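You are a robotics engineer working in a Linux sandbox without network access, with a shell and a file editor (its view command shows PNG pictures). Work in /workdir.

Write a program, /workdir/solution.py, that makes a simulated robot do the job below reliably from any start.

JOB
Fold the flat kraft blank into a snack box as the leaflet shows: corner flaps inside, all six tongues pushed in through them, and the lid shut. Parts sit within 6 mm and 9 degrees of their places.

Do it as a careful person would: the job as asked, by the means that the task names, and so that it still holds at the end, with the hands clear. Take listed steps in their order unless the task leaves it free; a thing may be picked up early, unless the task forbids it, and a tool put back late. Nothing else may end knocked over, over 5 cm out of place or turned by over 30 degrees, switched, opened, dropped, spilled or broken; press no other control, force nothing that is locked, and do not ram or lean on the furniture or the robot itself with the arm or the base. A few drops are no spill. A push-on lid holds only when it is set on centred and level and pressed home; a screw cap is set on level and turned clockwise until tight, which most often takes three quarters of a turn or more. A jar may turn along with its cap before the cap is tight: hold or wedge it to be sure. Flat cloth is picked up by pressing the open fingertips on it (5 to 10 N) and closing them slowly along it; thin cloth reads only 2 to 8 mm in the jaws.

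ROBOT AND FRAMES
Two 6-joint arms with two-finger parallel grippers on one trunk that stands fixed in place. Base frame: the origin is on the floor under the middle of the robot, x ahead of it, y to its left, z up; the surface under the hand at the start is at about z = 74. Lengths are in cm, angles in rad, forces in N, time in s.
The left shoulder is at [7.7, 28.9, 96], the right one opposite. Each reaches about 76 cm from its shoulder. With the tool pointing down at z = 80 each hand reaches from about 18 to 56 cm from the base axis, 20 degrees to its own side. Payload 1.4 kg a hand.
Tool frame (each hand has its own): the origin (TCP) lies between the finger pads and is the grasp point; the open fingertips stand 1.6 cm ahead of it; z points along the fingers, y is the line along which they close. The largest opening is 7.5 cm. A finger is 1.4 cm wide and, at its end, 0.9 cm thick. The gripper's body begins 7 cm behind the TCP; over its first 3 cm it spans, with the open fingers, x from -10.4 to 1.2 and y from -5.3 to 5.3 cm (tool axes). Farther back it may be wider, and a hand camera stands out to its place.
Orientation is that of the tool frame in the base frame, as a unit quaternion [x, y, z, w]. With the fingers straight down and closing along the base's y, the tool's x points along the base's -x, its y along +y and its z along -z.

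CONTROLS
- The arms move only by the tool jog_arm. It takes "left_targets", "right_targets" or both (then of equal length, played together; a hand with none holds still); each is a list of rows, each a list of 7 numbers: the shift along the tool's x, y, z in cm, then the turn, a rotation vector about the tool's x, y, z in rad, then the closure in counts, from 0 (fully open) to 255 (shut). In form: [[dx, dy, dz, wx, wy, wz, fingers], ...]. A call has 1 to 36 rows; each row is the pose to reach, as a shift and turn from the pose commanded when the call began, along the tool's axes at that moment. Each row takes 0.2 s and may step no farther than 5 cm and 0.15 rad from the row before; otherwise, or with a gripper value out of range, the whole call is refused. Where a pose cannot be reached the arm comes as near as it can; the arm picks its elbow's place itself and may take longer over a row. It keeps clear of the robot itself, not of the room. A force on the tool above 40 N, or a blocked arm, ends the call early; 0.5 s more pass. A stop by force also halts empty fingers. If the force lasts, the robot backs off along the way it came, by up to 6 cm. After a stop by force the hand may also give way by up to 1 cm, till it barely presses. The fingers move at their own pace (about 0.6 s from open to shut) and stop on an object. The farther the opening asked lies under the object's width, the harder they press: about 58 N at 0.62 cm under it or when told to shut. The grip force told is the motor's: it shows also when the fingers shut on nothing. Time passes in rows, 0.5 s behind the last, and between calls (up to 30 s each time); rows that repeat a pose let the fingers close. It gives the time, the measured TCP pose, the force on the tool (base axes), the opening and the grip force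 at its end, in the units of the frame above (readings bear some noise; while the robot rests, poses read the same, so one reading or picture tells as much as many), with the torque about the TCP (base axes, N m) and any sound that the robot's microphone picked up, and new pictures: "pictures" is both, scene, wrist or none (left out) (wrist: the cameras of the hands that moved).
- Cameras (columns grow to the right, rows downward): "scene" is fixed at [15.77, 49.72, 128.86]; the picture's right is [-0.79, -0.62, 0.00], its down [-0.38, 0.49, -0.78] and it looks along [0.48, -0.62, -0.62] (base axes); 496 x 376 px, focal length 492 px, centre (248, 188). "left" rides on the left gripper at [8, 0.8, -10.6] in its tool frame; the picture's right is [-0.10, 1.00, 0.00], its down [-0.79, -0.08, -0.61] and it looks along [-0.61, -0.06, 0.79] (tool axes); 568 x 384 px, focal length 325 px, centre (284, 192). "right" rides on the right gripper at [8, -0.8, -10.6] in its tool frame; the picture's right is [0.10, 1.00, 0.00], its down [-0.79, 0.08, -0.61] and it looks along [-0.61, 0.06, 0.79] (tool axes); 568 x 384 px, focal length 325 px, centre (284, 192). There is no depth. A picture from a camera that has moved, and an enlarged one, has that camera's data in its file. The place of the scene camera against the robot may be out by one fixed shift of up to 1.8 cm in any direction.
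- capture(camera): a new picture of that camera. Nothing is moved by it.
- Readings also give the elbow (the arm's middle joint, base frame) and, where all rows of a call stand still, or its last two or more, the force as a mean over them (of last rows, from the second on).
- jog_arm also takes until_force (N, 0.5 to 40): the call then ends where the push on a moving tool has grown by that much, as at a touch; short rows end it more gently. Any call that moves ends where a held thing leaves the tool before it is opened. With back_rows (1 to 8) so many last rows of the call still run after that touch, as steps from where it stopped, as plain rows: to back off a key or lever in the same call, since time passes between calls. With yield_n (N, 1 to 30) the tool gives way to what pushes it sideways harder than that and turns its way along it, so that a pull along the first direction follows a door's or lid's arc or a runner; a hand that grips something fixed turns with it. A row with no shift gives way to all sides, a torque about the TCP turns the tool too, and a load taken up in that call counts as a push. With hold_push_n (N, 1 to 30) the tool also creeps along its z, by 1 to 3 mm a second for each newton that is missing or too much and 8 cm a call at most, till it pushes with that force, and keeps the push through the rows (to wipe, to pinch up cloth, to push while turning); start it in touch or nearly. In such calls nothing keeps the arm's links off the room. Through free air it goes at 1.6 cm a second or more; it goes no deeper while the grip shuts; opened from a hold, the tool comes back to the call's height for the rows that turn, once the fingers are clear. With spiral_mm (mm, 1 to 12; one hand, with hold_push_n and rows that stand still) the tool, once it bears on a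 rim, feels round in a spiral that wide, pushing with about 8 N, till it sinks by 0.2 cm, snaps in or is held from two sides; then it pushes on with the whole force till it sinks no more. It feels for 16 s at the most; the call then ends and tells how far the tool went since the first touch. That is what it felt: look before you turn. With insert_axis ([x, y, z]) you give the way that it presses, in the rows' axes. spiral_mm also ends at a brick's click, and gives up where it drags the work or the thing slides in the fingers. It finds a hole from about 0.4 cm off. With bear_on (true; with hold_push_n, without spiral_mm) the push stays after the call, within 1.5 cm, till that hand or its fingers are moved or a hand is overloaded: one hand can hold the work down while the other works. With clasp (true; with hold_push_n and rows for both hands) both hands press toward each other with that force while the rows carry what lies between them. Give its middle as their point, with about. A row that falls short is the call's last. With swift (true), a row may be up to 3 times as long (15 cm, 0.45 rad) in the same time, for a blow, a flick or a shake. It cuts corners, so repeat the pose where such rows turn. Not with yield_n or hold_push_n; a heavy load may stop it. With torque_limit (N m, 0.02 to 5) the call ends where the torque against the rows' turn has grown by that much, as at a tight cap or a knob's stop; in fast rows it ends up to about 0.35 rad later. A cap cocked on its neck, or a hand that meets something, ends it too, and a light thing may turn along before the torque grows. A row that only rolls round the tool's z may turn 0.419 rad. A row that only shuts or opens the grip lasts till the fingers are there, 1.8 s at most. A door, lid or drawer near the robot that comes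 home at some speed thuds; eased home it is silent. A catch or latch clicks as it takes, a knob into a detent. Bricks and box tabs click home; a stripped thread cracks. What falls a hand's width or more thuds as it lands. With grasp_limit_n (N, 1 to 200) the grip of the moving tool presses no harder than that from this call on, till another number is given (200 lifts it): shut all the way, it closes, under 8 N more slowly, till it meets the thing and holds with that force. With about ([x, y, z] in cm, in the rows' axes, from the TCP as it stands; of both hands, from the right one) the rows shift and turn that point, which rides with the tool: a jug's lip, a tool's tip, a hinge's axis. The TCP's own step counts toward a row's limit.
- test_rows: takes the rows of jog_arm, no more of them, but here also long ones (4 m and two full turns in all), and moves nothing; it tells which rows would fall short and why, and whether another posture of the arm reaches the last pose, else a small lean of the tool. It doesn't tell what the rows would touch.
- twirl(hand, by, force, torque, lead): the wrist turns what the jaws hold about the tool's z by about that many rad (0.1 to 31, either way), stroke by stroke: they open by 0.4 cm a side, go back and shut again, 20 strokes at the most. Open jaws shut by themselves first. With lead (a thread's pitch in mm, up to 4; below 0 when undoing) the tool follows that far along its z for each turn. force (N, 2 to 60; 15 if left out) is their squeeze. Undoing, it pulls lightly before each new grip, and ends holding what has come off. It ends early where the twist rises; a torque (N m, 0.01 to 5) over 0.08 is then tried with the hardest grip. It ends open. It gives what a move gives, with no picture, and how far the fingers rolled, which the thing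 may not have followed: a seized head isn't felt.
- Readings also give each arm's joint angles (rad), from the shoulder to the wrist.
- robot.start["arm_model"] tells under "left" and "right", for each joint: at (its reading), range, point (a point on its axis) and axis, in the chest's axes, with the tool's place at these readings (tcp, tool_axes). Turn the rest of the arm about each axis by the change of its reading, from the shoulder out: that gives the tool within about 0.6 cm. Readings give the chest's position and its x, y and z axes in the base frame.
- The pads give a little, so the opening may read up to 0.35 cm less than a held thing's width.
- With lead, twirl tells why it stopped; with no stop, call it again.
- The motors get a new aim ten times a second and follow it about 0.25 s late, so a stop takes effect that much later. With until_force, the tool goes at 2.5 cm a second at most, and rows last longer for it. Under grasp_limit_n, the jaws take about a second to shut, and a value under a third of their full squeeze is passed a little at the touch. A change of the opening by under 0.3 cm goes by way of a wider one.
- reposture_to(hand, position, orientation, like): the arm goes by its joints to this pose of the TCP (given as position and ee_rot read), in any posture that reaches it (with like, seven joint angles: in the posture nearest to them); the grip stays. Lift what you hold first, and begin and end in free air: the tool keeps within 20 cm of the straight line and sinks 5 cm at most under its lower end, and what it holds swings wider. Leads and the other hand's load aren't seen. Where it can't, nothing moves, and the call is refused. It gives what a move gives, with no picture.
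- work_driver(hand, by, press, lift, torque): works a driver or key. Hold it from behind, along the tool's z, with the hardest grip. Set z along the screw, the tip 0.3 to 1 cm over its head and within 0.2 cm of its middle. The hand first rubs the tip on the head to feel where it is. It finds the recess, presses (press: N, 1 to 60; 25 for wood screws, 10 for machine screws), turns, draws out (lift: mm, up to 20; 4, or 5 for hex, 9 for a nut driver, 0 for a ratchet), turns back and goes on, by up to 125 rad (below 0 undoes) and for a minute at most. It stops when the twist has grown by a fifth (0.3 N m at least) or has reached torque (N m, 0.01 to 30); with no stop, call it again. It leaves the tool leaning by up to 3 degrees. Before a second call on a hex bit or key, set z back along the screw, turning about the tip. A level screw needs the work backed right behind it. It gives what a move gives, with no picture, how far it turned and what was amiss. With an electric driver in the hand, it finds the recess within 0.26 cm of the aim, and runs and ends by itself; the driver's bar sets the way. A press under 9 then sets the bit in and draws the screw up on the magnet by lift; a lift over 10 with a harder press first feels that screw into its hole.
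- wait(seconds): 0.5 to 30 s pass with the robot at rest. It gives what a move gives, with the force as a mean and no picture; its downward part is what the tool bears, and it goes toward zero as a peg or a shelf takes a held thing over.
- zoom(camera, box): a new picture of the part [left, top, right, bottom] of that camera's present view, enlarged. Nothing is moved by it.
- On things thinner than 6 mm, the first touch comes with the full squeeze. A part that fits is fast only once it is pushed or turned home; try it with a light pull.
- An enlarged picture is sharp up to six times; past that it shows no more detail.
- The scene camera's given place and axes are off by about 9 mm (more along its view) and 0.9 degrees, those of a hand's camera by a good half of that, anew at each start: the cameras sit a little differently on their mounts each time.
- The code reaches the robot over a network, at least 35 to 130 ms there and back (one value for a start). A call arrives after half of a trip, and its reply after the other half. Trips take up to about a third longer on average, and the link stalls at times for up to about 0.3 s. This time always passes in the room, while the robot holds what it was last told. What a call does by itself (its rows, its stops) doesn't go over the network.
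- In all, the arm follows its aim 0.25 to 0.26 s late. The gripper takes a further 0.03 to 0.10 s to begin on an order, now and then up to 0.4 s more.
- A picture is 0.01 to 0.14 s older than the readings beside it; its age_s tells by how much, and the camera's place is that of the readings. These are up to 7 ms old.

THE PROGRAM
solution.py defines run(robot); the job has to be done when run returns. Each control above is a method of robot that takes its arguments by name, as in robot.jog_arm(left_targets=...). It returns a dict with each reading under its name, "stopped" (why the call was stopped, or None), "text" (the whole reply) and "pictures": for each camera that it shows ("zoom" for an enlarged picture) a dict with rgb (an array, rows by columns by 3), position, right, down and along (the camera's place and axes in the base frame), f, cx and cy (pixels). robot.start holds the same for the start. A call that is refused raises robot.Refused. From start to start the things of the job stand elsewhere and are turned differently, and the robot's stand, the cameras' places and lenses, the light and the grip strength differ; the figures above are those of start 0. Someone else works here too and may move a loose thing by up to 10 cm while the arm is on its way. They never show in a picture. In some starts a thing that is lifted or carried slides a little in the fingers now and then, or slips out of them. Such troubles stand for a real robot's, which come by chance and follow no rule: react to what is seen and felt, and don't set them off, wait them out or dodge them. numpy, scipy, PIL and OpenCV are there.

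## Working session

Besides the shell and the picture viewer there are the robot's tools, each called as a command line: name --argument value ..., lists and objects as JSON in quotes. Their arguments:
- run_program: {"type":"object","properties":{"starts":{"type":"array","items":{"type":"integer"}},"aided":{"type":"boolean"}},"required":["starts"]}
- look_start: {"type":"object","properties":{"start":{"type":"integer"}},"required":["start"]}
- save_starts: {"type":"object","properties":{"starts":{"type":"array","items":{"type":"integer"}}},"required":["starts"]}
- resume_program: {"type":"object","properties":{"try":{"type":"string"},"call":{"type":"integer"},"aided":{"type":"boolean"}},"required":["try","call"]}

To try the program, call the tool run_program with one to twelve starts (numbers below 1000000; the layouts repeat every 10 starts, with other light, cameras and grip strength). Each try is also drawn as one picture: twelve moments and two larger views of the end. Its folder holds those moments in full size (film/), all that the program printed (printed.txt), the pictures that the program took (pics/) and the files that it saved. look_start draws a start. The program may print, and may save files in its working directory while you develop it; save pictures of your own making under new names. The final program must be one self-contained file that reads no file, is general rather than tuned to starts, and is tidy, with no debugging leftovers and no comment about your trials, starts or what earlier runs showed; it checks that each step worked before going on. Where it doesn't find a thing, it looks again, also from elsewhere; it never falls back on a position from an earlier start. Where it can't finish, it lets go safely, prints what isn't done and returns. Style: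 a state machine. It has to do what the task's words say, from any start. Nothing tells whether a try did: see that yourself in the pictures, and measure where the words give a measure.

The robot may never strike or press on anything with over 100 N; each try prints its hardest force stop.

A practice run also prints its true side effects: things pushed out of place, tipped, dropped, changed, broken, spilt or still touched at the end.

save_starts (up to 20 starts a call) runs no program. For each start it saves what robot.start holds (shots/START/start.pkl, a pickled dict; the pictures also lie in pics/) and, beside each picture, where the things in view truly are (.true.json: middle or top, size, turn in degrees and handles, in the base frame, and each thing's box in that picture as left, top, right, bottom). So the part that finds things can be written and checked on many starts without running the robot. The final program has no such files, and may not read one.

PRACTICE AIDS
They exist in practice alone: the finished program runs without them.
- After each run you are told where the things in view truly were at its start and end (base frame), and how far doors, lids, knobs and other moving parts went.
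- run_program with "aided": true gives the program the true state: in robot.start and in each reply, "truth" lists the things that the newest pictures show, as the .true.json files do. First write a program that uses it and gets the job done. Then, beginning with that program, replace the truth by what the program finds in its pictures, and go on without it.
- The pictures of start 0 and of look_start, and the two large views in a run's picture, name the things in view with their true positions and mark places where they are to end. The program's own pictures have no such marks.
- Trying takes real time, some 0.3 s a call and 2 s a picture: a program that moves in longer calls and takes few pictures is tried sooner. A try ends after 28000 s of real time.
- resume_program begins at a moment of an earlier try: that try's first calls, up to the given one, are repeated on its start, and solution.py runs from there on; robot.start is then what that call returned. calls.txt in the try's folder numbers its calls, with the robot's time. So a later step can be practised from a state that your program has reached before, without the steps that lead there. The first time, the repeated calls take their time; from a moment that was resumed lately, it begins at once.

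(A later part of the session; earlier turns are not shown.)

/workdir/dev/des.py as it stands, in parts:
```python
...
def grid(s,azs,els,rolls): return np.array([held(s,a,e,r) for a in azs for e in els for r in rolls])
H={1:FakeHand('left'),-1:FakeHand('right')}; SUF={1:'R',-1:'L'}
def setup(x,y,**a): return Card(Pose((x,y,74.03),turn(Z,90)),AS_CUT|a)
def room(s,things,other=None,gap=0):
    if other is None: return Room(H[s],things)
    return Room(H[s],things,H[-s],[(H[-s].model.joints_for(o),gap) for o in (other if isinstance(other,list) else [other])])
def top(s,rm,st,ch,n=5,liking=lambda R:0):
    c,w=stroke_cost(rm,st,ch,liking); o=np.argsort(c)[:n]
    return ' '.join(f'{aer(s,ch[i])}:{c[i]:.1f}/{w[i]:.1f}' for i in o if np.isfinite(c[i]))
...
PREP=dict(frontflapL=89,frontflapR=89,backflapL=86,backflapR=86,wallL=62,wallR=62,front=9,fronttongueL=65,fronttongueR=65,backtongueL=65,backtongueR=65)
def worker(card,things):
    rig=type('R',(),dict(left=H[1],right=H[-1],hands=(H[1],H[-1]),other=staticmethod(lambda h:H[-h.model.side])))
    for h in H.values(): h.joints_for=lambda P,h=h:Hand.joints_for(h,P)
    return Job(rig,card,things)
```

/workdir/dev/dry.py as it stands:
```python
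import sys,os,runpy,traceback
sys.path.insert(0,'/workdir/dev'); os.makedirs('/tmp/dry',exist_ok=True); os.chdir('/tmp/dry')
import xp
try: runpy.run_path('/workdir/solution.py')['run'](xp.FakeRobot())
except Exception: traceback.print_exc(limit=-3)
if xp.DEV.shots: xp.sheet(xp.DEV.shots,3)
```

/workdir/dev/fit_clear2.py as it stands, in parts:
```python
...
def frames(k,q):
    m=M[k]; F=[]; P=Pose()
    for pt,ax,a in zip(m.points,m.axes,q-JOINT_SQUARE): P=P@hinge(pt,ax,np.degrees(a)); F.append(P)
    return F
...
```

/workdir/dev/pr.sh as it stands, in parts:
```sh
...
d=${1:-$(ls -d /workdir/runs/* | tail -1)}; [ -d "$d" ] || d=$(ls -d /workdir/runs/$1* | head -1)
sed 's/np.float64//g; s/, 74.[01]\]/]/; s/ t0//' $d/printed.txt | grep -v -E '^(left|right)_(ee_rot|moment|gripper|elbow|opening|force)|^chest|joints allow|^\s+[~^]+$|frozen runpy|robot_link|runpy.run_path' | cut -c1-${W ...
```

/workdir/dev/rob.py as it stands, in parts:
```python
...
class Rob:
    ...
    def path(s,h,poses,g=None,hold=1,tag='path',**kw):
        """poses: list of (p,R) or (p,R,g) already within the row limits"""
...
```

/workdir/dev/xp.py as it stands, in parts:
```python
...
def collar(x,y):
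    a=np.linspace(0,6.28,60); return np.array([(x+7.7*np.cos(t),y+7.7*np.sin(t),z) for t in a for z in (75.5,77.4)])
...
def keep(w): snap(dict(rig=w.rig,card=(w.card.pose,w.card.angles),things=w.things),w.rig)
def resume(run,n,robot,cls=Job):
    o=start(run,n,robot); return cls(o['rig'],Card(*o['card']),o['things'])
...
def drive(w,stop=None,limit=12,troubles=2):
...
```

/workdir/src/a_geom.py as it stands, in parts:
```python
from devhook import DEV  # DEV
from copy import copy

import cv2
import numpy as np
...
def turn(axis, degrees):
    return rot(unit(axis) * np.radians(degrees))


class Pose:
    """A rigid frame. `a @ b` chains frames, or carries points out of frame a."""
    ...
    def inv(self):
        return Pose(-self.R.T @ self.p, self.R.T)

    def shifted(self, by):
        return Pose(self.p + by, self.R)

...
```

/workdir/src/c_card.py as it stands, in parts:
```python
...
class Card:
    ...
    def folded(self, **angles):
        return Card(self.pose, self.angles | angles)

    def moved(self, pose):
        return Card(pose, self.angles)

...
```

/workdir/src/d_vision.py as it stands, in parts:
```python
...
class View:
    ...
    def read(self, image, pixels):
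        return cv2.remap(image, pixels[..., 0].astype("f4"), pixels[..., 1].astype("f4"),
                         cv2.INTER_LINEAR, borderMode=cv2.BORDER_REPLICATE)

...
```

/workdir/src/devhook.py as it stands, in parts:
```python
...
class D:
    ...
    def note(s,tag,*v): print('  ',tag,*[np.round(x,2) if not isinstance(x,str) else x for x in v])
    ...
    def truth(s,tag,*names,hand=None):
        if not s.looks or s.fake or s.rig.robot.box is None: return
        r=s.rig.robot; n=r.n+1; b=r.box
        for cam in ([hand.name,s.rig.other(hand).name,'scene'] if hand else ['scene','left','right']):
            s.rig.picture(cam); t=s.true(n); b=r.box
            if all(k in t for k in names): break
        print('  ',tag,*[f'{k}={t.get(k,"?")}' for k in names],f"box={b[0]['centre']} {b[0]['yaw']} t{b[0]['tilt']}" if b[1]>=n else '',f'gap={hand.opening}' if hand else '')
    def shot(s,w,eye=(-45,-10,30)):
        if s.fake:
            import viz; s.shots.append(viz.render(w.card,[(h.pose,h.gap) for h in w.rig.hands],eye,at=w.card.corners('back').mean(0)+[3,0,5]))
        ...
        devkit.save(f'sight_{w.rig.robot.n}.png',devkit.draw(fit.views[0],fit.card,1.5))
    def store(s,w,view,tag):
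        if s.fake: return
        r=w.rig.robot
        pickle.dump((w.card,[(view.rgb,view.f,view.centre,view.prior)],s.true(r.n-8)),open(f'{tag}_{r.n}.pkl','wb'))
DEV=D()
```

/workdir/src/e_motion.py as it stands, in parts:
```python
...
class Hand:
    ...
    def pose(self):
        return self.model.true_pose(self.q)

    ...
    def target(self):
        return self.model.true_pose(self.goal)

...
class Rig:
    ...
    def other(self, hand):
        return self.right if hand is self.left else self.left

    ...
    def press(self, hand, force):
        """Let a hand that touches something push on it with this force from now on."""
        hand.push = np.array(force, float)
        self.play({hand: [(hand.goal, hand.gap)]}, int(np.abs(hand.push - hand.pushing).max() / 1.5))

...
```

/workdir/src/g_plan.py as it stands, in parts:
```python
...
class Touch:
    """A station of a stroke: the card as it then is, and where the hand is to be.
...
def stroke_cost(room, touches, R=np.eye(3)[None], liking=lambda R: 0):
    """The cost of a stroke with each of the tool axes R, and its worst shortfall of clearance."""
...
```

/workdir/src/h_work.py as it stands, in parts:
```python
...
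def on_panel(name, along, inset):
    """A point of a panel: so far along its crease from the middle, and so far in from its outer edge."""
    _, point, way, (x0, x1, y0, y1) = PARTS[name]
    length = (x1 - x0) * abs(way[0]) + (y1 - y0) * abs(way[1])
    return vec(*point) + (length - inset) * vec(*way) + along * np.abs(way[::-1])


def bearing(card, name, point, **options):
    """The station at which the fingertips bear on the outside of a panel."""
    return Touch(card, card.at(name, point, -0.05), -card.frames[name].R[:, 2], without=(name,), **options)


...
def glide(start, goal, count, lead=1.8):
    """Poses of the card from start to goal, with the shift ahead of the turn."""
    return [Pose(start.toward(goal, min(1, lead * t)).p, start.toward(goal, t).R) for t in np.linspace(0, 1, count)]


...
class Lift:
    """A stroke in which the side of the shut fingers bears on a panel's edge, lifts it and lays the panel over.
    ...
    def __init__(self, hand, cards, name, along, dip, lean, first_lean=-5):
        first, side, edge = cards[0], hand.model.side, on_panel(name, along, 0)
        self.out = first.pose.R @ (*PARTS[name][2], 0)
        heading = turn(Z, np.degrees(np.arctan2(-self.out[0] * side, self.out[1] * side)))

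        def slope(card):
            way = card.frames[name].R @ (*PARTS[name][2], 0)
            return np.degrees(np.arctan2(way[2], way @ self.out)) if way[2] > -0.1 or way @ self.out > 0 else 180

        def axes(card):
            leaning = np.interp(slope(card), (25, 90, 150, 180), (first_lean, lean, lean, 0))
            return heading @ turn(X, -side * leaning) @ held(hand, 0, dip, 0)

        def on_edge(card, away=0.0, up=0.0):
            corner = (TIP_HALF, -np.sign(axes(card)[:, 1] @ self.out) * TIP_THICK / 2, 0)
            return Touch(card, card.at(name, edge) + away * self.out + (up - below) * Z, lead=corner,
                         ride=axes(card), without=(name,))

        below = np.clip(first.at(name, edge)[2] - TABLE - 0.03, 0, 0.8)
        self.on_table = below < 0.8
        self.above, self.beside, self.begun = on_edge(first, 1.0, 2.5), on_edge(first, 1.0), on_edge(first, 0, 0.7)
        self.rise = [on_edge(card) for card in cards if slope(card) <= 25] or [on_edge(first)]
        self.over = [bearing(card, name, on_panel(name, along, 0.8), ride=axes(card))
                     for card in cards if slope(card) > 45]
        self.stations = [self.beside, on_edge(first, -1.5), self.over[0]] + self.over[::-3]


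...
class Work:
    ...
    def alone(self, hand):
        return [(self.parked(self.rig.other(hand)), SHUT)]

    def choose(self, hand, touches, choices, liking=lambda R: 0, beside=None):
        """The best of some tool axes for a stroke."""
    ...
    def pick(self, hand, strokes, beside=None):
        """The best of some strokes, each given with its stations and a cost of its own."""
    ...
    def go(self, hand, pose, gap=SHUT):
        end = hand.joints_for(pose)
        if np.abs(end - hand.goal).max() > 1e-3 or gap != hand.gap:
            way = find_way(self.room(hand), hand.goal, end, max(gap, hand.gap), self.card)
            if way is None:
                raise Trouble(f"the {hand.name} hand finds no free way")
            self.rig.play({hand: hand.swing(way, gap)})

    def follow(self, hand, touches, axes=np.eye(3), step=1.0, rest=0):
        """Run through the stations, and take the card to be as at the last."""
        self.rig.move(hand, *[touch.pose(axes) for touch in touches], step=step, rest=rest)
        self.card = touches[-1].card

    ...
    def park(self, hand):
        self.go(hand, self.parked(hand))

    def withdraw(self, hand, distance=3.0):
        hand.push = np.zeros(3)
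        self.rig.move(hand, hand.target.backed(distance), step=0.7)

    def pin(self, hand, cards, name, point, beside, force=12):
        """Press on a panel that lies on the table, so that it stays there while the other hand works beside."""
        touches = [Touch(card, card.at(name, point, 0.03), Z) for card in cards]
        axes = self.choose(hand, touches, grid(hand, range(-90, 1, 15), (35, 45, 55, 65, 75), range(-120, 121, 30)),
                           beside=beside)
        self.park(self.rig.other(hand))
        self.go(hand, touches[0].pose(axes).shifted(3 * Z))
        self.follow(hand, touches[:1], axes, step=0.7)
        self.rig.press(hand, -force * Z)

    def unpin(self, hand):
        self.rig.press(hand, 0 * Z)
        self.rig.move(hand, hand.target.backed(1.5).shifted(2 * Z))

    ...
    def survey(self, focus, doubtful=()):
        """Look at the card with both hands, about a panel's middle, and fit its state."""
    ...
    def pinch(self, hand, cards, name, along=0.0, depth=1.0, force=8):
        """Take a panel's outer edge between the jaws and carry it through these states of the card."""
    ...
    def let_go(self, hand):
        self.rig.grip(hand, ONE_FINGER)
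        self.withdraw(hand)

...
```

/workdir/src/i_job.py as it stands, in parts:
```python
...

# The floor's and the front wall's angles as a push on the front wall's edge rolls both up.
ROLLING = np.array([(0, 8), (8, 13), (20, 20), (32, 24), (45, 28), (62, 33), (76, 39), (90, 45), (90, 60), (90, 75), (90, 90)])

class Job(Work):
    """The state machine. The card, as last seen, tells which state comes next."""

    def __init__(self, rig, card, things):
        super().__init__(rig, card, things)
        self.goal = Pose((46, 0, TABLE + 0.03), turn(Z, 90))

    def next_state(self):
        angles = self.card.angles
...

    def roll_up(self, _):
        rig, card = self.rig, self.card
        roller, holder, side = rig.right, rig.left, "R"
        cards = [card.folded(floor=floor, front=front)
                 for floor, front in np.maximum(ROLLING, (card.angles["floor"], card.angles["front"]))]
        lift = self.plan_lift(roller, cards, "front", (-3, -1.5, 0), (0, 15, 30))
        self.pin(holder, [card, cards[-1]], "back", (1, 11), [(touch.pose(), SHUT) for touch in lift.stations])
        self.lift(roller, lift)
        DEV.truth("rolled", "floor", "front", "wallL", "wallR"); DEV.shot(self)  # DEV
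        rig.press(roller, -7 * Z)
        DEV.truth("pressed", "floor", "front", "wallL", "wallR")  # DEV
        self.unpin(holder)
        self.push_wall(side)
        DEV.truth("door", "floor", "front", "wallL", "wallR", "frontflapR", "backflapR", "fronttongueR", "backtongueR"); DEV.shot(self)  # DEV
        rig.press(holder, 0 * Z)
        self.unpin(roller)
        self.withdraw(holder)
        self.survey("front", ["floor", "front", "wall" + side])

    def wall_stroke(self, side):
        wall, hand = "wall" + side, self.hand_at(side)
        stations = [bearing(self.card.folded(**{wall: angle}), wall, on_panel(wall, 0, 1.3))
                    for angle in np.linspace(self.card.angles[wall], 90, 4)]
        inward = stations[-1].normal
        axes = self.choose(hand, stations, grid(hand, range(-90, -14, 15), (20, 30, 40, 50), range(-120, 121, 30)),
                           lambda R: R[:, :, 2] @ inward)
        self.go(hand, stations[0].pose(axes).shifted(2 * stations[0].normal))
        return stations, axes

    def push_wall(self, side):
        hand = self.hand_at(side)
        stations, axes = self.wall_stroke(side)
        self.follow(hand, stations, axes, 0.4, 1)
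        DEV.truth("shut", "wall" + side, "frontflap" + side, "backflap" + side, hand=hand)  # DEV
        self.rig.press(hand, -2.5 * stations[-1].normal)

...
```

View /tmp/v.png

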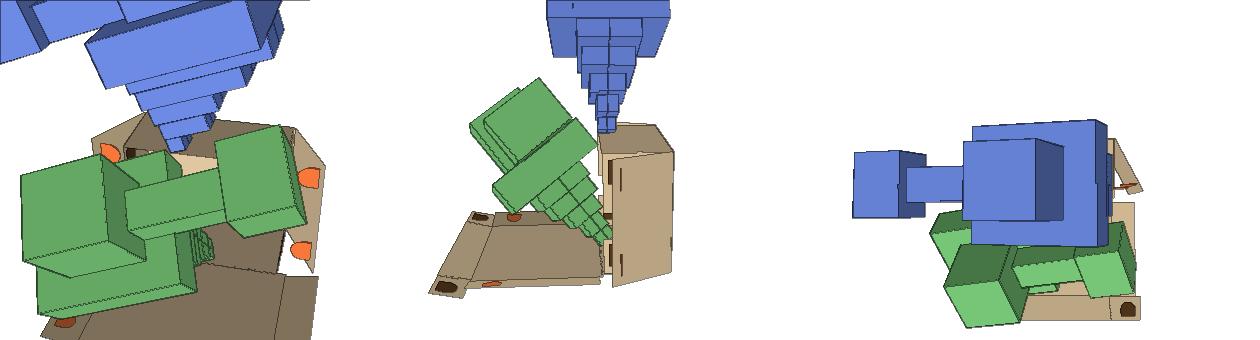

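```bash
cd /workdir; cat > /tmp/s2.py <<'E'
import sys; sys.path.insert(0,'/workdir/dev')
from des import *
for bx,by,cx in ((48,0,43.5),(48,-4,48.5),(52,5,53.5),(52,9,53.5),(52,0,53.5),(52,12,53.5)):
  card=setup(bx,by,**PREP); w=worker(card,collar(cx,-25 if bx>50 else by-30))
  cards=[card.folded(floor=a,front=b) for a,b in np.maximum(ROLLING,(0,9))]
  for s in (1,-1):
    res=[]; rm=w.room(H[s],w.alone(H[s]))
    for along in (0,2*s):
      for dip in (60,70):
        for lean in (0,):
          for fl in (-12,-16,-20,-24,-28):
            L=Lift(H[s],cards,'front',along,dip,lean,fl); c,wo=stroke_cost(rm,L.stations); res.append((c[0]-0.05*fl,wo[0],along,dip,lean,fl,L))
    res.sort(key=lambda r:r[0]); print(bx,by,s,np.round(res[0][:6],1)); L=res[0][6]
    if not res[0][0]<3: continue
    o=H[-s]; rm=w.room(o,[(t.pose(),0) for t in L.stations]); ch=grid(-s,range(-60,16,15),(35,42,50),range(40,121,20))
    for px,py in ((0,11.3),(2*s,11.3)):
        st=[Touch(c,c.at('back',(px,py),0.03),Z) for c in (card,cards[-1])]
        st+=[Touch(cards[-1],st[0].point+k*vec(-6,0,5),Z,ride=turn(Y,22*k)) for k in (.3,.6,1)]
        print('   pin',px,py,top(-s,rm,st,ch,4))
E
python3 /tmp/s2.py | sed 's/np.float64//g; s/(\([-0-9.inf]*\))/\1/g'
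```

```text
48 0 1 [  1.   -0.4   2.   70.    0.  -20. ]
   pin 0 11.3 (-30, 42, 80):0.7/0.2 (-15, 42, 80):0.8/0.2 (-15, 50, 100):1.2/0.4 (-15, 50, 120):2.8/0.8
   pin 2 11.3 (-30, 42, 80):-0.0/-0.0 (-45, 35, 60):3.0/0.9 (-15, 42, 80):4.9/1.5 (-15, 35, 60):5.2/1.6
48 0 -1 [  1.   -0.4  -2.   70.    0.  -20. ]
   pin 0 11.3 (-30, 42, 80):0.0/0.0 (-15, 42, 80):0.8/0.2 (-45, 35, 60):2.4/0.7 (-15, 50, 120):2.8/0.8
   pin -2 11.3 (-30, 42, 80):-0.0/-0.0 (-45, 35, 60):2.4/0.7 (-15, 42, 80):4.9/1.5 (-15, 35, 60):5.2/1.6
48 -4 1 [  2.9   0.5   0.   60.    0.  -20. ]
   pin 0 11.3 (-15, 42, 80):1.3/0.4 (-15, 50, 120):1.7/0.5 (0, 50, 120):2.4/0.7 (-30, 42, 80):2.8/0.9
   pin 2 11.3 (-30, 42, 80):1.1/0.3 (-15, 42, 80):1.4/0.4 (-15, 50, 100):1.7/0.5 (-45, 35, 60):3.7/1.1
48 -4 -1 [  0.6  -0.7  -2.   70.    0.  -16. ]
   pin 0 11.3 (-30, 42, 80):-0.0/-0.1 (-45, 35, 60):2.7/0.8 (-15, 50, 120):2.8/0.8 (-15, 42, 80):3.1/0.9
   pin -2 11.3 (-30, 42, 80):-0.1/-0.2 (-45, 35, 60):1.7/0.5 (-30, 35, 60):3.5/1.1 (-45, 35, 80):5.1/1.5
52 5 1 [  2.9   0.5   0.   60.    0.  -20. ]
   pin 0 11.3 (-45, 35, 80):-0.0/-0.1 (-30, 35, 80):-0.0/-0.1 (-30, 42, 80):0.3/0.1 (-30, 42, 100):1.8/0.5
   pin 2 11.3 (-30, 35, 80):-0.0/-0.1 (-45, 35, 60):3.1/0.9 (-30, 42, 80):3.2/1.0 (-45, 35, 80):3.3/1.0
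52 5 -1 [ inf  inf   0.  60.   0. -12.]
52 9 1 [  1.3  -0.2   2.   70.    0.  -24. ]
   pin 0 11.3 (-45, 35, 80):-0.0/-0.1 (-30, 35, 80):-0.0/-0.1 (-30, 42, 80):1.2/0.4 (-30, 42, 100):1.8/0.5
   pin 2 11.3 (-45, 35, 60):1.9/0.6 (-30, 35, 80):2.3/0.7 (-45, 35, 80):3.3/1.0 (-30, 42, 100):4.1/1.2
52 9 -1 [ inf  inf   0.  60.   0. -12.]
52 0 1 [ inf  inf   0.  60.   0. -12.]
52 0 -1 [ inf  inf   0.  60.   0. -12.]
52 12 1 [  1.   -0.4   2.   70.    0.  -20. ]
   pin 0 11.3 (-45, 35, 80):-0.0/-0.1 (-30, 35, 80):2.0/0.6 (-45, 35, 60):2.2/0.7 (-30, 42, 100):3.6/1.1
   pin 2 11.3 (-45, 35, 60):1.7/0.5 (-45, 35, 80):3.3/1.0 (-30, 35, 100):4.1/1.3 (-30, 42, 120):6.6/2.0
52 12 -1 [ inf  inf   0.  60.   0. -12.]
```

```bash
cd /workdir; python3 - <<'E'
s=open('src/h_work.py').read()
old=s[s.index("    def pin(self"):s.index("    def unpin(self")]
new='''    def pin(self, hand, cards, name, point, beside, force=12, choices=None, leaving=()):
        """Press on a panel that lies on the table, so that it stays there while the other hand works beside."""
        touches = [Touch(card, card.at(name, point, 0.03), Z) for card in cards]
        if choices is None:
            choices = grid(hand, range(-90, 1, 15), (35, 45, 55, 65, 75), range(-120, 121, 30))
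        axes = self.choose(hand, touches + list(leaving), choices, beside=beside)
        self.park(self.rig.other(hand))
        self.go(hand, touches[0].pose(axes).shifted(3 * Z))
        self.follow(hand, touches[:1], axes, step=0.7)
        self.rig.press(hand, -force * Z)
        return axes

'''
s=s.replace(old,new)
open('src/h_work.py','w').write(s)
s=open('src/i_job.py').read()
old=s[s.index("    def roll_up(self"):s.index("    def wall_stroke(self")]
new='''    def roll_up(self, _):
        rig, card = self.rig, self.card
        cards = [card.folded(floor=floor, front=front)
                 for floor, front in np.maximum(ROLLING, (card.angles["floor"], card.angles["front"]))]
        roller, side = (rig.left, "L") if card.pose.p[1] > -1 else (rig.right, "R")
        holder, sign = rig.other(roller), roller.model.side
        lifts = [(Lift(roller, cards, "front", sign * along, dip, 0, -lean), 0.05 * lean)
                 for along in (0, 2) for dip in (60, 70) for lean in (12, 16, 20, 24)]
        lift = self.pick(roller, [(lift, lift.stations, cost) for lift, cost in lifts], self.alone(roller))
        point, back = (sign, 11.3), card.pose.R[:, 1]
        leaving = [Touch(cards[-1], card.at("back", point) + share * (6 * back + 5 * Z), Z,
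                         ride=turn(card.pose.R[:, 0], 22 * share)) for share in (0.3, 0.6, 1)]
        axes = self.pin(holder, [card, cards[-1]], "back", point, [(touch.pose(), SHUT) for touch in lift.stations],
                        choices=grid(holder, range(-50, 16, 10), (35, 40, 45, 50), range(60, 121, 10)), leaving=leaving)
        self.lift(roller, lift)
        DEV.truth("rolled", "floor", "front", "wallL", "wallR"); DEV.shot(self)  # DEV
        rig.press(roller, -7 * Z)
        DEV.truth("pressed", "floor", "front", "wallL", "wallR")  # DEV
        rig.press(holder, 0 * Z)
        self.follow(holder, leaving, axes)
        self.park(holder)
        DEV.truth("unpinned", "floor", "front", "wallL", "wallR"); DEV.keep(self)  # DEV
        self.push_wall(side)
        DEV.truth("door", "floor", "front", "wall" + side, "frontflap" + side, "backflap" + side, "fronttongue" + side, "backtongue" + side); DEV.shot(self)  # DEV
        rig.press(holder, 0 * Z)
        self.unpin(roller)
        self.withdraw(holder)
        self.survey("front", ["floor", "front", "wall" + side])

'''
s=s.replace(old,new)
open('src/i_job.py','w').write(s)
s=open('src/devhook.py').read()
s=s.replace("    def store(s,","    def keep(s,w):\n        import xp; xp.keep(w)\n    def store(s,")
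open('src/devhook.py','w').write(s)
E
cat > solution.py <<'E'
import sys
sys.path.insert(0,'/workdir/dev')
from xp import *
def run(robot):
    w=resume('051_start7',376,robot); DEV.verbose=True
    w.survey('floor',['wallL','wallR'])
    for t in TONGUES:
        if 'lid' not in t: w.card=w.card.folded(**{t:65})
    drive(w,limit=2,troubles=0)
E
time python3 dev/dry.py | tail -30
```

```text
   choose L (-65, 78, 0) -0.3/-4.5
   choose R (-65, 62, 0) -0.1/-3.2
STATE roll_up None
   pick L (-59, 67, 32) 0.5/-0.9
   choose R (-30, 45, 70) 4.3/1.3
   edge 0 0.0 0.0
   risen 0.0 0.0
SNAP dry call 397 
   choose R (-75, 20, -60) -1.2/-0.9
   choose L (-65, 78, 0) -0.3/-4.5
   choose R (-65, 62, 0) -0.1/-3.2
SNAP dry call 410 
STATE shut_wall R
   choose R (-90, 20, -90) -1.2/-1.1
   choose L (-90, 20, -90) -1.2/-0.8
   choose L (-65, 78, 0) -0.3/-4.5
   choose R (-65, 62, 0) -0.1/-3.2
SNAP dry call 423 
real	0m27.703s
user	0m27.481s
sys	0m0.332s
```

```bash
cd /workdir; cat > solution.py <<'E'
import sys
sys.path.insert(0,'/workdir/dev')
from xp import *
def run(robot):
    w=resume('051_start7',376,robot); DEV.verbose=True
    w.survey('floor',['wallL','wallR'])
    for t in TONGUES:
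        if 'lid' not in t: w.card=w.card.folded(**{t:65})
    goal=Pose((48.5,0.5,w.card.pose.p[2]),turn(Z,90))
    w.pinch(w.rig.left,[w.card.moved(p) for p in glide(w.card.pose,goal,4)],'wallR',force=25); w.let_go(w.rig.left)
    w.survey('floor',['wallL','wallR']); keep(w)
    drive(w,limit=2,troubles=0)
E
time python3 dev/dry.py | tail -30
```

```text
   choose L (-65, 78, 0) -0.3/-4.5
   choose R (-65, 62, 0) -0.1/-3.2
   choose L (-89, 61, -90) -0.3/-2.1
   choose L (-65, 78, 0) -0.3/-4.5
   choose R (-65, 62, 0) -0.1/-3.2
SNAP dry call 394 
STATE roll_up None
   pick L (-47, 62, 47) 1.0/-0.6
   choose R (-20, 40, 80) -0.1/-0.3
   edge 0 0.0 0.0
   risen 0.0 0.0
SNAP dry call 409 
   choose R (-75, 20, -60) -1.2/-0.9
   choose L (-65, 78, 0) -0.3/-4.5
   choose R (-65, 62, 0) -0.1/-3.2
SNAP dry call 422 
STATE shut_wall R
   choose R (-90, 20, -90) -1.2/-1.1
   choose L (-90, 20, -90) -1.2/-0.9
   choose L (-65, 78, 0) -0.3/-4.5
   choose R (-65, 62, 0) -0.1/-3.2
SNAP dry call 435 
real	0m31.818s
user	0m31.217s
sys	0m0.359s
```

resume_program --try "051_start7" --call 376 --aided true

```text
start 7: the program ran to its end; ended at 942 s after 104 calls; force stops 0; side effects: none; picture: runs/052_start7/film.png
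truly, at the start (base frame, cm): kraft snack box middle [44.6, -4.2, 74.0], turned -1.0 degrees; kraft snack box left back tongue middle [33.1, 0.0, 75.0], turned to -0.0 degrees (shut 65.0, open 0.0); kraft snack box left lid skirt middle [36.1, 13.9, 74.3], turned to 12.0 degrees (shut 90.0, open 0.0); kraft snack box left back corner flap middle [36.3, 4.5, 74.0], turned to 0.0 degrees (shut 90.0, open 0.0); kraft snack box left lid tongue middle [35.9, 17.7, 74.4], turned to -0.0 degrees (shut 36.0, open 0.0); kraft snack box left front corner flap middle [34.7, -12.6, 74.7], turned to -0.0 degrees (shut 90.0, open 0.0); kraft snack box left front tongue middle [32.9, -7.8, 75.0], turned to -0.0 degrees (shut 65.0, open 0.0); kraft snack box left lid corner flap middle [36.1, 21.2, 74.3], turned to -0.0 degrees (shut 90.0, open 0.0); kraft snack box left wall middle [34.7, -4.0, 74.7], turned to 11.9 degrees (shut 90.0, open 0.0); kraft snack box front wall middle [44.3, -13.0, 74.7], turned to 11.8 degrees (shut 90.0, open 0.0); kraft snack box lid middle [45.0, 13.7, 74.0], turned to -0.0 degrees (shut 90.0, open 0.0); kraft snack box back wall middle [44.8, 4.7, 74.0], turned to -0.0 degrees (shut 90.0, open 0.0); large gold collar middle [43.5, -30.0, 75.7], turned -90.0 degrees; kraft snack box lid lip middle [45.2, 21.0, 74.4], turned to 12.0 degrees (shut 90.0, open 0.0); kraft snack box right front corner flap middle [54.0, -13.1, 74.7], turned to -0.0 degrees (shut 90.0, open 0.0); kraft snack box right back corner flap middle [53.2, 4.0, 74.0], turned to 0.0 degrees (shut 90.0, open 0.0)
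truly, at the end (base frame, cm): kraft snack box middle [49.2, -0.2, 74.1], turned 90.0 degrees; kraft snack box left back tongue middle [45.3, -8.7, 79.0], turned to 61.1 degrees (shut 65.0, open 0.0); kraft snack box right back tongue middle [45.3, 8.5, 78.9], turned to 61.8 degrees (shut 65.0, open 0.0); kraft snack box left back corner flap middle [40.7, -7.0, 75.7], turned to 86.1 degrees (shut 90.0, open 0.0); kraft snack box right back corner flap middle [40.7, 6.8, 75.7], turned to 83.8 degrees (shut 90.0, open 0.0); kraft snack box left lid skirt middle [31.2, -9.1, 74.4], turned to 12.0 degrees (shut 90.0, open 0.0); kraft snack box left lid tongue middle [27.5, -9.3, 74.4], turned to -0.0 degrees (shut 36.0, open 0.0); kraft snack box left wall middle [49.2, -8.4, 76.8], turned to 63.8 degrees (shut 90.0, open 0.0); kraft snack box right wall middle [49.2, 8.1, 76.7], turned to 63.1 degrees (shut 90.0, open 0.0); kraft snack box right front tongue middle [53.1, 8.5, 78.9], turned to 60.3 degrees (shut 65.0, open 0.0); kraft snack box right lid skirt middle [31.3, 8.8, 74.4], turned to 12.0 degrees (shut 90.0, open 0.0); kraft snack box left front tongue middle [53.1, -8.8, 78.9], turned to 59.2 degrees (shut 65.0, open 0.0); kraft snack box left lid corner flap middle [23.9, -9.2, 74.3], turned to 0.0 degrees (shut 90.0, open 0.0); kraft snack box right lid tongue middle [27.5, 9.1, 74.4], turned to -0.0 degrees (shut 36.0, open 0.0); kraft snack box back wall middle [40.3, -0.1, 74.1], turned to -0.0 degrees (shut 90.0, open 0.0); kraft snack box lid middle [31.2, -0.1, 74.0], turned to 0.0 degrees (shut 90.0, open 0.0)
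truly, parts that move: kraft snack box left back tongue turns from 65 (shut) to 0 (open) degrees: -0 at the start, -0 to 82.2 on the way, 61.1 at the end; kraft snack box left lid skirt turns from 90 (shut) to 0 (open) degrees: 12 at the start, 12 to 12 on the way, 12 at the end; kraft snack box left back corner flap turns from 90 (shut) to 0 (open) degrees: 0 at the start, 0 to 86.3 on the way, 86.1 at the end; kraft snack box left lid tongue turns from 36 (shut) to 0 (open) degrees: -0 at the start, -0 to -0 on the way, -0 at the end; kraft snack box left front corner flap turns from 90 (shut) to 0 (open) degrees: -0 at the start, -0 to 139.1 on the way, 89.9 at the end; kraft snack box left front tongue turns from 65 (shut) to 0 (open) degrees: -0 at the start, -0 to 92.2 on the way, 59.2 at the end; kraft snack box left lid corner flap turns from 90 (shut) to 0 (open) degrees: -0 at the start, -0 to 0.1 on the way, 0 at the end; kraft snack box left wall turns from 90 (shut) to 0 (open) degrees: 11.9 at the start, 11.9 to 138.4 on the way, 63.8 at the end
   choose L (-65, 78, 0) -0.3/-4.5
   choose R (-65, 62, 0) -0.1/-3.2
  SEEN 382 t=195 (1297, 1395) [45.8  0.6] 91.4 frontflapR=90 backtongueR=65(62)
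   choose L (-89, 63, -90) -0.3/-2.1
   choose L (-65, 78, 0) -0.3/-4.5
   choose R (-65, 62, 0) -0.1/-3.2
  SEEN 394 t=213 (1278, 1394) [48.4  0.4] 90.3 fronttongueL=65(59) backtongueL=65(61) fronttongueR=65(60) backtongueR=65(62)
SNAP 052_start7 call 394 
STATE roll_up None
   pick L (-64, 56, 30) 0.9/-0.1
   choose R (-20, 40, 80) -0.1/-0.2
   edge 0 0.44 0.5
   risen -1.86 -0.47
   rolled floor=-0.0 front=? wallL=63.8 wallR=63.1 box=[49.2, -0.2, 74.0] 90.0 t0 
   pressed floor=-0.0 front=? wallL=63.8 wallR=63.1 box=[49.2, -0.2, 74.0] 90.0 t0 
   unpinned floor=-0.0 front=? wallL=63.8 wallR=63.1 box=[49.2, -0.2, 74.1] 90.0 t0 
SNAP 052_start7 call 418 
   choose R (-75, 20, -60) -1.2/-0.9
   shut wallL=63.8 frontflapL=? backflapL=86.1 box=[49.2, -0.2, 74.1] 90.0 t0 gap=0.01
   door floor=-0.0 front=? wallL=63.8 frontflapL=? backflapL=86.1 fronttongueL=59.2 backtongueL=61.0 box=[49.2, -0.2, 74.1] 90.0 t0 
   choose L (-65, 78, 0) -0.3/-4.5
   choose R (-65, 62, 0) -0.1/-3.2
  SEEN 437 t=298 (1587, 1700) [48.4  0.5] 90.5 floor=-0 front=35? wallL=65 backflapL=88(86) fronttongueL=65(59) backtongueL=65(61) fronttongueR=65(60) backtongueR=65(62)
SNAP 052_start7 call 437 
STATE roll_up None
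   pick L (-68, 57, 26) 0.7/-1.2
   choose R (-20, 40, 80) -0.1/-0.3
   edge 0 -1.3 -0.62
   risen -1.97 -0.85
   rolled floor=-0.0 front=? wallL=63.8 wallR=63.1 box=[49.2, -0.2, 74.0] 90.0 t0 
   pressed floor=-0.0 front=? wallL=63.8 wallR=63.1 box=[49.2, -0.2, 74.0] 90.0 t0 
   unpinned floor=-0.0 front=? wallL=63.8 wallR=63.1 box=[49.2, -0.2, 74.1] 90.0 t0 
SNAP 052_start7 call 463 
   choose R (-90, 30, -90) -1.2/-1.1
   shut wallL=63.8 frontflapL=89.9 backflapL=86.1 box=[49.2, -0.2, 74.1] 90.0 t0 gap=0.01
   door floor=-0.0 front=? wallL=63.8 frontflapL=89.9 backflapL=86.1 fronttongueL=59.2 backtongueL=61.1 box=[49.2, -0.2, 74.1] 90.0 t0 
   choose L (-65, 78, 0) -0.3/-4.5
   choose R (-65, 62, 0) -0.1/-3.2
  SEEN 480 t=431 (1580, 1697) [48.4  0.4] 90.5 floor=-0 front=26? wallL=65 fronttongueL=65(59) backtongueL=65(61) fronttongueR=65(60) backtongueR=65(62)
SNAP 052_start7 call 480
```

View /workdir/runs/052_start7/film.png

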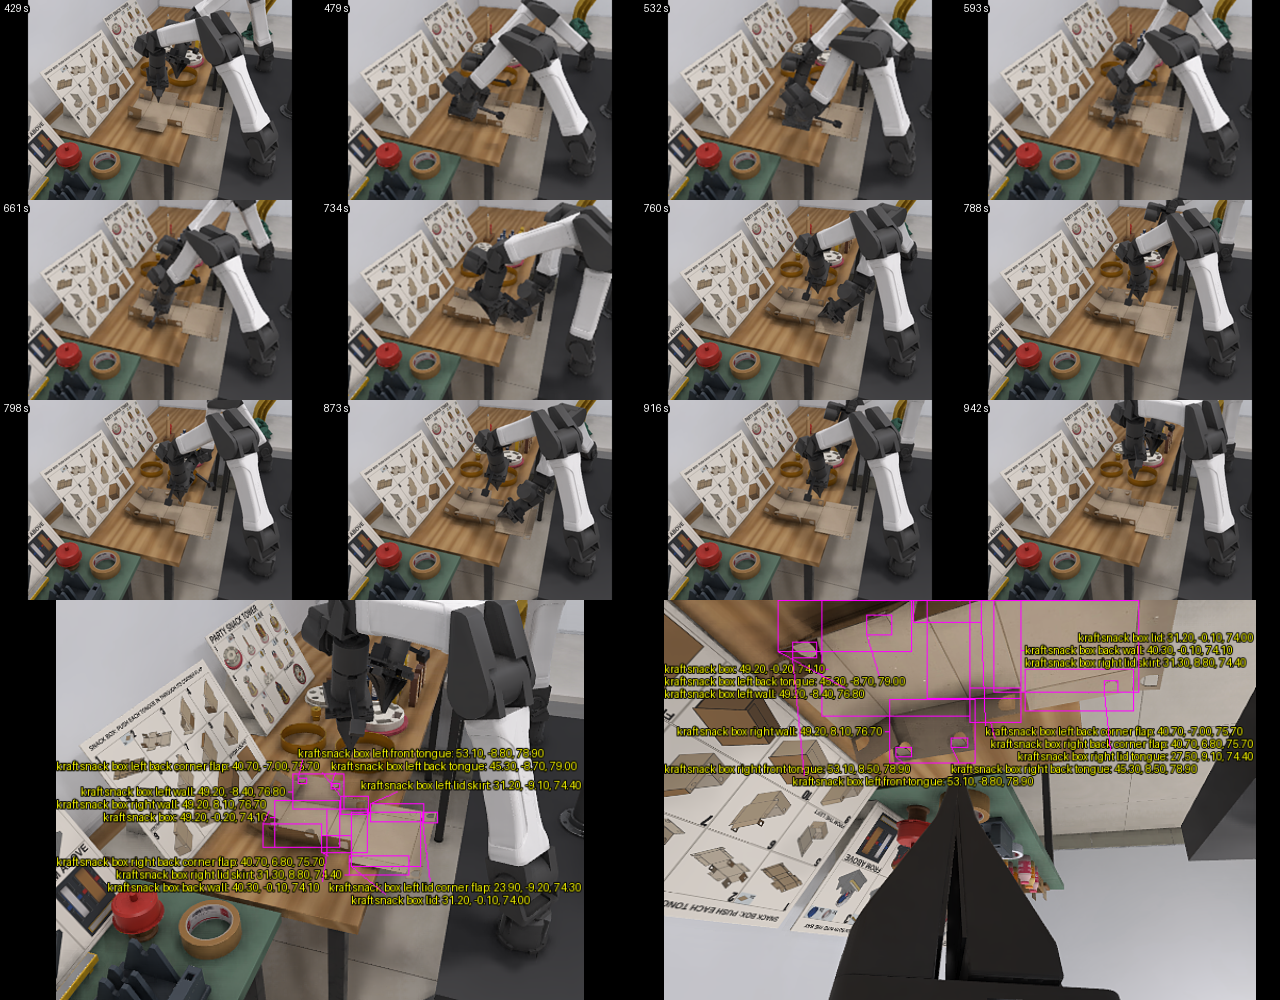

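```bash
cd /workdir; python3 - <<'E'
s=open('src/i_job.py').read()
old=s[s.index("# The floor's and the front"):s.index("class Job")]
s=s.replace(old,"\n")
old=s[s.index("    def roll_up(self"):s.index("        DEV.truth(\"rolled\"")]
new='''    def roll_up(self, _):
        rig, card = self.rig, self.card
        cards = [card.folded(front=front) for front in np.linspace(card.angles["front"], 88, 11)]
        rolled = [card.folded(front=90, floor=floor) for floor in np.linspace(0, 90, 7)]
        roller, side = (rig.left, "L") if card.pose.p[1] > -1 else (rig.right, "R")
        holder, sign, plans = rig.other(roller), roller.model.side, []
        for along, dip, lean in product((0, 2 * sign), (60, 70), (12, 16, 20, 24)):
            lift = Lift(roller, cards, "front", along, dip, 10, -lean)
            rolling = [bearing(each, "front", on_panel("front", along, min(2.5, 1.2 + k)), ride=lift.axes(each))
                       for k, each in enumerate(rolled)]
            plans.append(((lift, rolling), lift.stations + rolling[::2], 0.05 * lean))
        lift, rolling = self.pick(roller, plans, self.alone(roller))
        point, back = (sign, 11.3), card.pose.R[:, 1]
        leaving = [Touch(rolled[-1], card.at("back", point) + share * (6 * back + 5 * Z), Z,
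                         ride=turn(card.pose.R[:, 0], 22 * share)) for share in (0.3, 0.6, 1)]
        axes = self.pin(holder, [card, rolled[-1]], "back", point,
                        [(touch.pose(), SHUT) for touch in lift.stations + rolling],
                        choices=grid(holder, range(-50, 16, 10), (35, 40, 45, 50), range(60, 121, 10)), leaving=leaving)
        self.lift(roller, lift, 2)
        for touch in rolling:
            roller.push = -2.5 * touch.normal
            self.follow(roller, [touch], step=0.7)
            DEV.note("rolling", touch.card.frames["front"].inv() @ roller.pose.p - touch.card.frames["front"].inv() @ roller.target.p)  # DEV
            DEV.truth("rolling", "floor", "front")  # DEV
'''
s=s.replace(old,new)
open('src/i_job.py','w').write(s)
s=open('src/h_work.py').read()
s=s.replace("        self.on_table = below < 0.8\n","        self.on_table, self.axes = below < 0.8, axes\n")
open('src/h_work.py','w').write(s)
s=open('src/a_geom.py').read()
s=s.replace("from copy import copy\n","from copy import copy\nfrom itertools import product\n")
open('src/a_geom.py','w').write(s)
E
cat > solution.py <<'E'
import sys
sys.path.insert(0,'/workdir/dev')
from xp import *
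def run(robot):
    w=resume('052_start7',394,robot); DEV.verbose=True
    w.survey('floor',['wallL','wallR'])
    w.roll_up(None); keep(w)
E
time python3 dev/dry.py | tail -30
```

```text
   choose L (-65, 78, 0) -0.3/-4.5
   choose R (-65, 62, 0) -0.1/-3.2Traceback (most recent call last):
  File "/workdir/solution.py", line 7, in run
    w.roll_up(None); keep(w)
    ~~~~~~~~~^^^^^^
  File "/workdir/src/i_job.py", line 69, in roll_up
    lift, rolling = self.pick(roller, plans, self.alone(roller))
                    ~~~~~~~~~^^^^^^^^^^^^^^^^^^^^^^^^^^^^^^^^^^^
  File "/workdir/src/h_work.py", line 155, in pick
    raise Trouble(f"the {hand.name} hand has no way to reach the card")
e_motion.Trouble: the left hand has no way to reach the card

real	0m4.047s
user	0m3.693s
sys	0m0.284s
```

resume_program --try "052_start7" --call 394 --aided true

```text
start 7: the program crashed; ended at 735 s after 6 calls; force stops 0; side effects: none; picture: runs/053_start7/film.png
truly, at the start (base frame, cm): kraft snack box middle [44.6, -4.2, 74.0], turned -1.0 degrees; kraft snack box left back tongue middle [33.1, 0.0, 75.0], turned to -0.0 degrees (shut 65.0, open 0.0); kraft snack box left lid skirt middle [36.1, 13.9, 74.3], turned to 12.0 degrees (shut 90.0, open 0.0); kraft snack box left back corner flap middle [36.3, 4.5, 74.0], turned to 0.0 degrees (shut 90.0, open 0.0); kraft snack box left lid tongue middle [35.9, 17.7, 74.4], turned to -0.0 degrees (shut 36.0, open 0.0); kraft snack box left front corner flap middle [34.7, -12.6, 74.7], turned to -0.0 degrees (shut 90.0, open 0.0); kraft snack box left front tongue middle [32.9, -7.8, 75.0], turned to -0.0 degrees (shut 65.0, open 0.0); kraft snack box left lid corner flap middle [36.1, 21.2, 74.3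], turned to -0.0 degrees (shut 90.0, open 0.0); kraft snack box left wall middle [34.7, -4.0, 74.7], turned to 11.9 degrees (shut 90.0, open 0.0); kraft snack box front wall middle [44.3, -13.0, 74.7], turned to 11.8 degrees (shut 90.0, open 0.0); kraft snack box lid middle [45.0, 13.7, 74.0], turned to -0.0 degrees (shut 90.0, open 0.0); kraft snack box back wall middle [44.8, 4.7, 74.0], turned to -0.0 degrees (shut 90.0, open 0.0); large gold collar middle [43.5, -30.0, 75.7], turned -90.0 degrees; kraft snack box lid lip middle [45.2, 21.0, 74.4], turned to 12.0 degrees (shut 90.0, open 0.0); kraft snack box right front corner flap middle [54.0, -13.1, 74.7], turned to -0.0 degrees (shut 90.0, open 0.0); kraft snack box right back corner flap middle [53.2, 4.0, 74.0], turned to 0.0 degrees (shut 90.0, open 0.0)
truly, at the end (base frame, cm): kraft snack box middle [49.2, -0.1, 74.0], turned 90.0 degrees; kraft snack box left back tongue middle [45.2, -8.7, 78.9], turned to 61.0 degrees (shut 65.0, open 0.0); kraft snack box right back tongue middle [45.3, 8.6, 78.9], turned to 61.7 degrees (shut 65.0, open 0.0); kraft snack box right front tongue middle [53.1, 8.5, 78.9], turned to 60.2 degrees (shut 65.0, open 0.0); kraft snack box left wall middle [49.1, -8.3, 76.7], turned to 63.4 degrees (shut 90.0, open 0.0); kraft snack box right wall middle [49.2, 8.2, 76.7], turned to 63.2 degrees (shut 90.0, open 0.0); kraft snack box left front tongue middle [53.0, -8.7, 78.9], turned to 59.1 degrees (shut 65.0, open 0.0); kraft snack box left back corner flap middle [40.6, -6.9, 75.7], turned to 86.1 degrees (shut 90.0, open 0.0); kraft snack box right back corner flap middle [40.7, 6.9, 75.7], turned to 83.8 degrees (shut 90.0, open 0.0); kraft snack box right front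 corner flap middle [57.3, 6.7, 77.4], turned to 89.2 degrees (shut 90.0, open 0.0); kraft snack box left front corner flap middle [57.2, -6.9, 77.4], turned to 89.9 degrees (shut 90.0, open 0.0); kraft snack box back wall middle [40.3, 0.0, 74.1], turned to 0.1 degrees (shut 90.0, open 0.0); kraft snack box left lid skirt middle [31.2, -8.9, 74.4], turned to 12.0 degrees (shut 90.0, open 0.0); kraft snack box front wall middle [58.0, -0.1, 74.6], turned to 10.1 degrees (shut 90.0, open 0.0); large gold collar middle [43.5, -30.0, 75.7], turned -90.0 degrees; kraft snack box right lid skirt middle [31.3, 9.0, 74.4], turned to 12.0 degrees (shut 90.0, open 0.0)
truly, parts that move: kraft snack box left back tongue turns from 65 (shut) to 0 (open) degrees: -0 at the start, -0 to 61 on the way, 61 at the end; kraft snack box left lid skirt turns from 90 (shut) to 0 (open) degrees: 12 at the start, 12 to 12 on the way, 12 at the end; kraft snack box left back corner flap turns from 90 (shut) to 0 (open) degrees: 0 at the start, 0 to 86.2 on the way, 86.1 at the end; kraft snack box left lid tongue turns from 36 (shut) to 0 (open) degrees: -0 at the start, -0 to -0 on the way, -0 at the end; kraft snack box left front corner flap turns from 90 (shut) to 0 (open) degrees: -0 at the start, -0 to 90 on the way, 89.9 at the end; kraft snack box left front tongue turns from 65 (shut) to 0 (open) degrees: -0 at the start, -0 to 59.1 on the way, 59.1 at the end; kraft snack box left lid corner flap turns from 90 (shut) to 0 (open) degrees: -0 at the start, -0 to -0 on the way, 0 at the end; kraft snack box left wall turns from 90 (shut) to 0 (open) degrees: 11.9 at the start, 11.9 to 63.4 on the way, 63.4 at the end
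   choose L (-65, 78, 0) -0.3/-4.5
   choose R (-65, 62, 0) -0.1/-3.2
  SEEN 400 t=28 (1258, 1396) [48.4  0.6] 90.3 fronttongueL=65(59) backtongueL=65(61) fronttongueR=65(60) backtongueR=65(62)
Traceback (most recent call last):
  File "solution.py", line 7, in run
    w.roll_up(None); keep(w)
    ~~~~~~~~~^^^^^^
  File "/workdir/src/i_job.py", line 69, in roll_up
    lift, rolling = self.pick(roller, plans, self.alone(roller))
                    ~~~~~~~~~^^^^^^^^^^^^^^^^^^^^^^^^^^^^^^^^^^^
  File "/workdir/src/h_work.py", line 155, in pick
    raise Trouble(f"the {hand.name} hand has no way to reach the card")
e_motion.Trouble: the left hand has no way to reach the card
```

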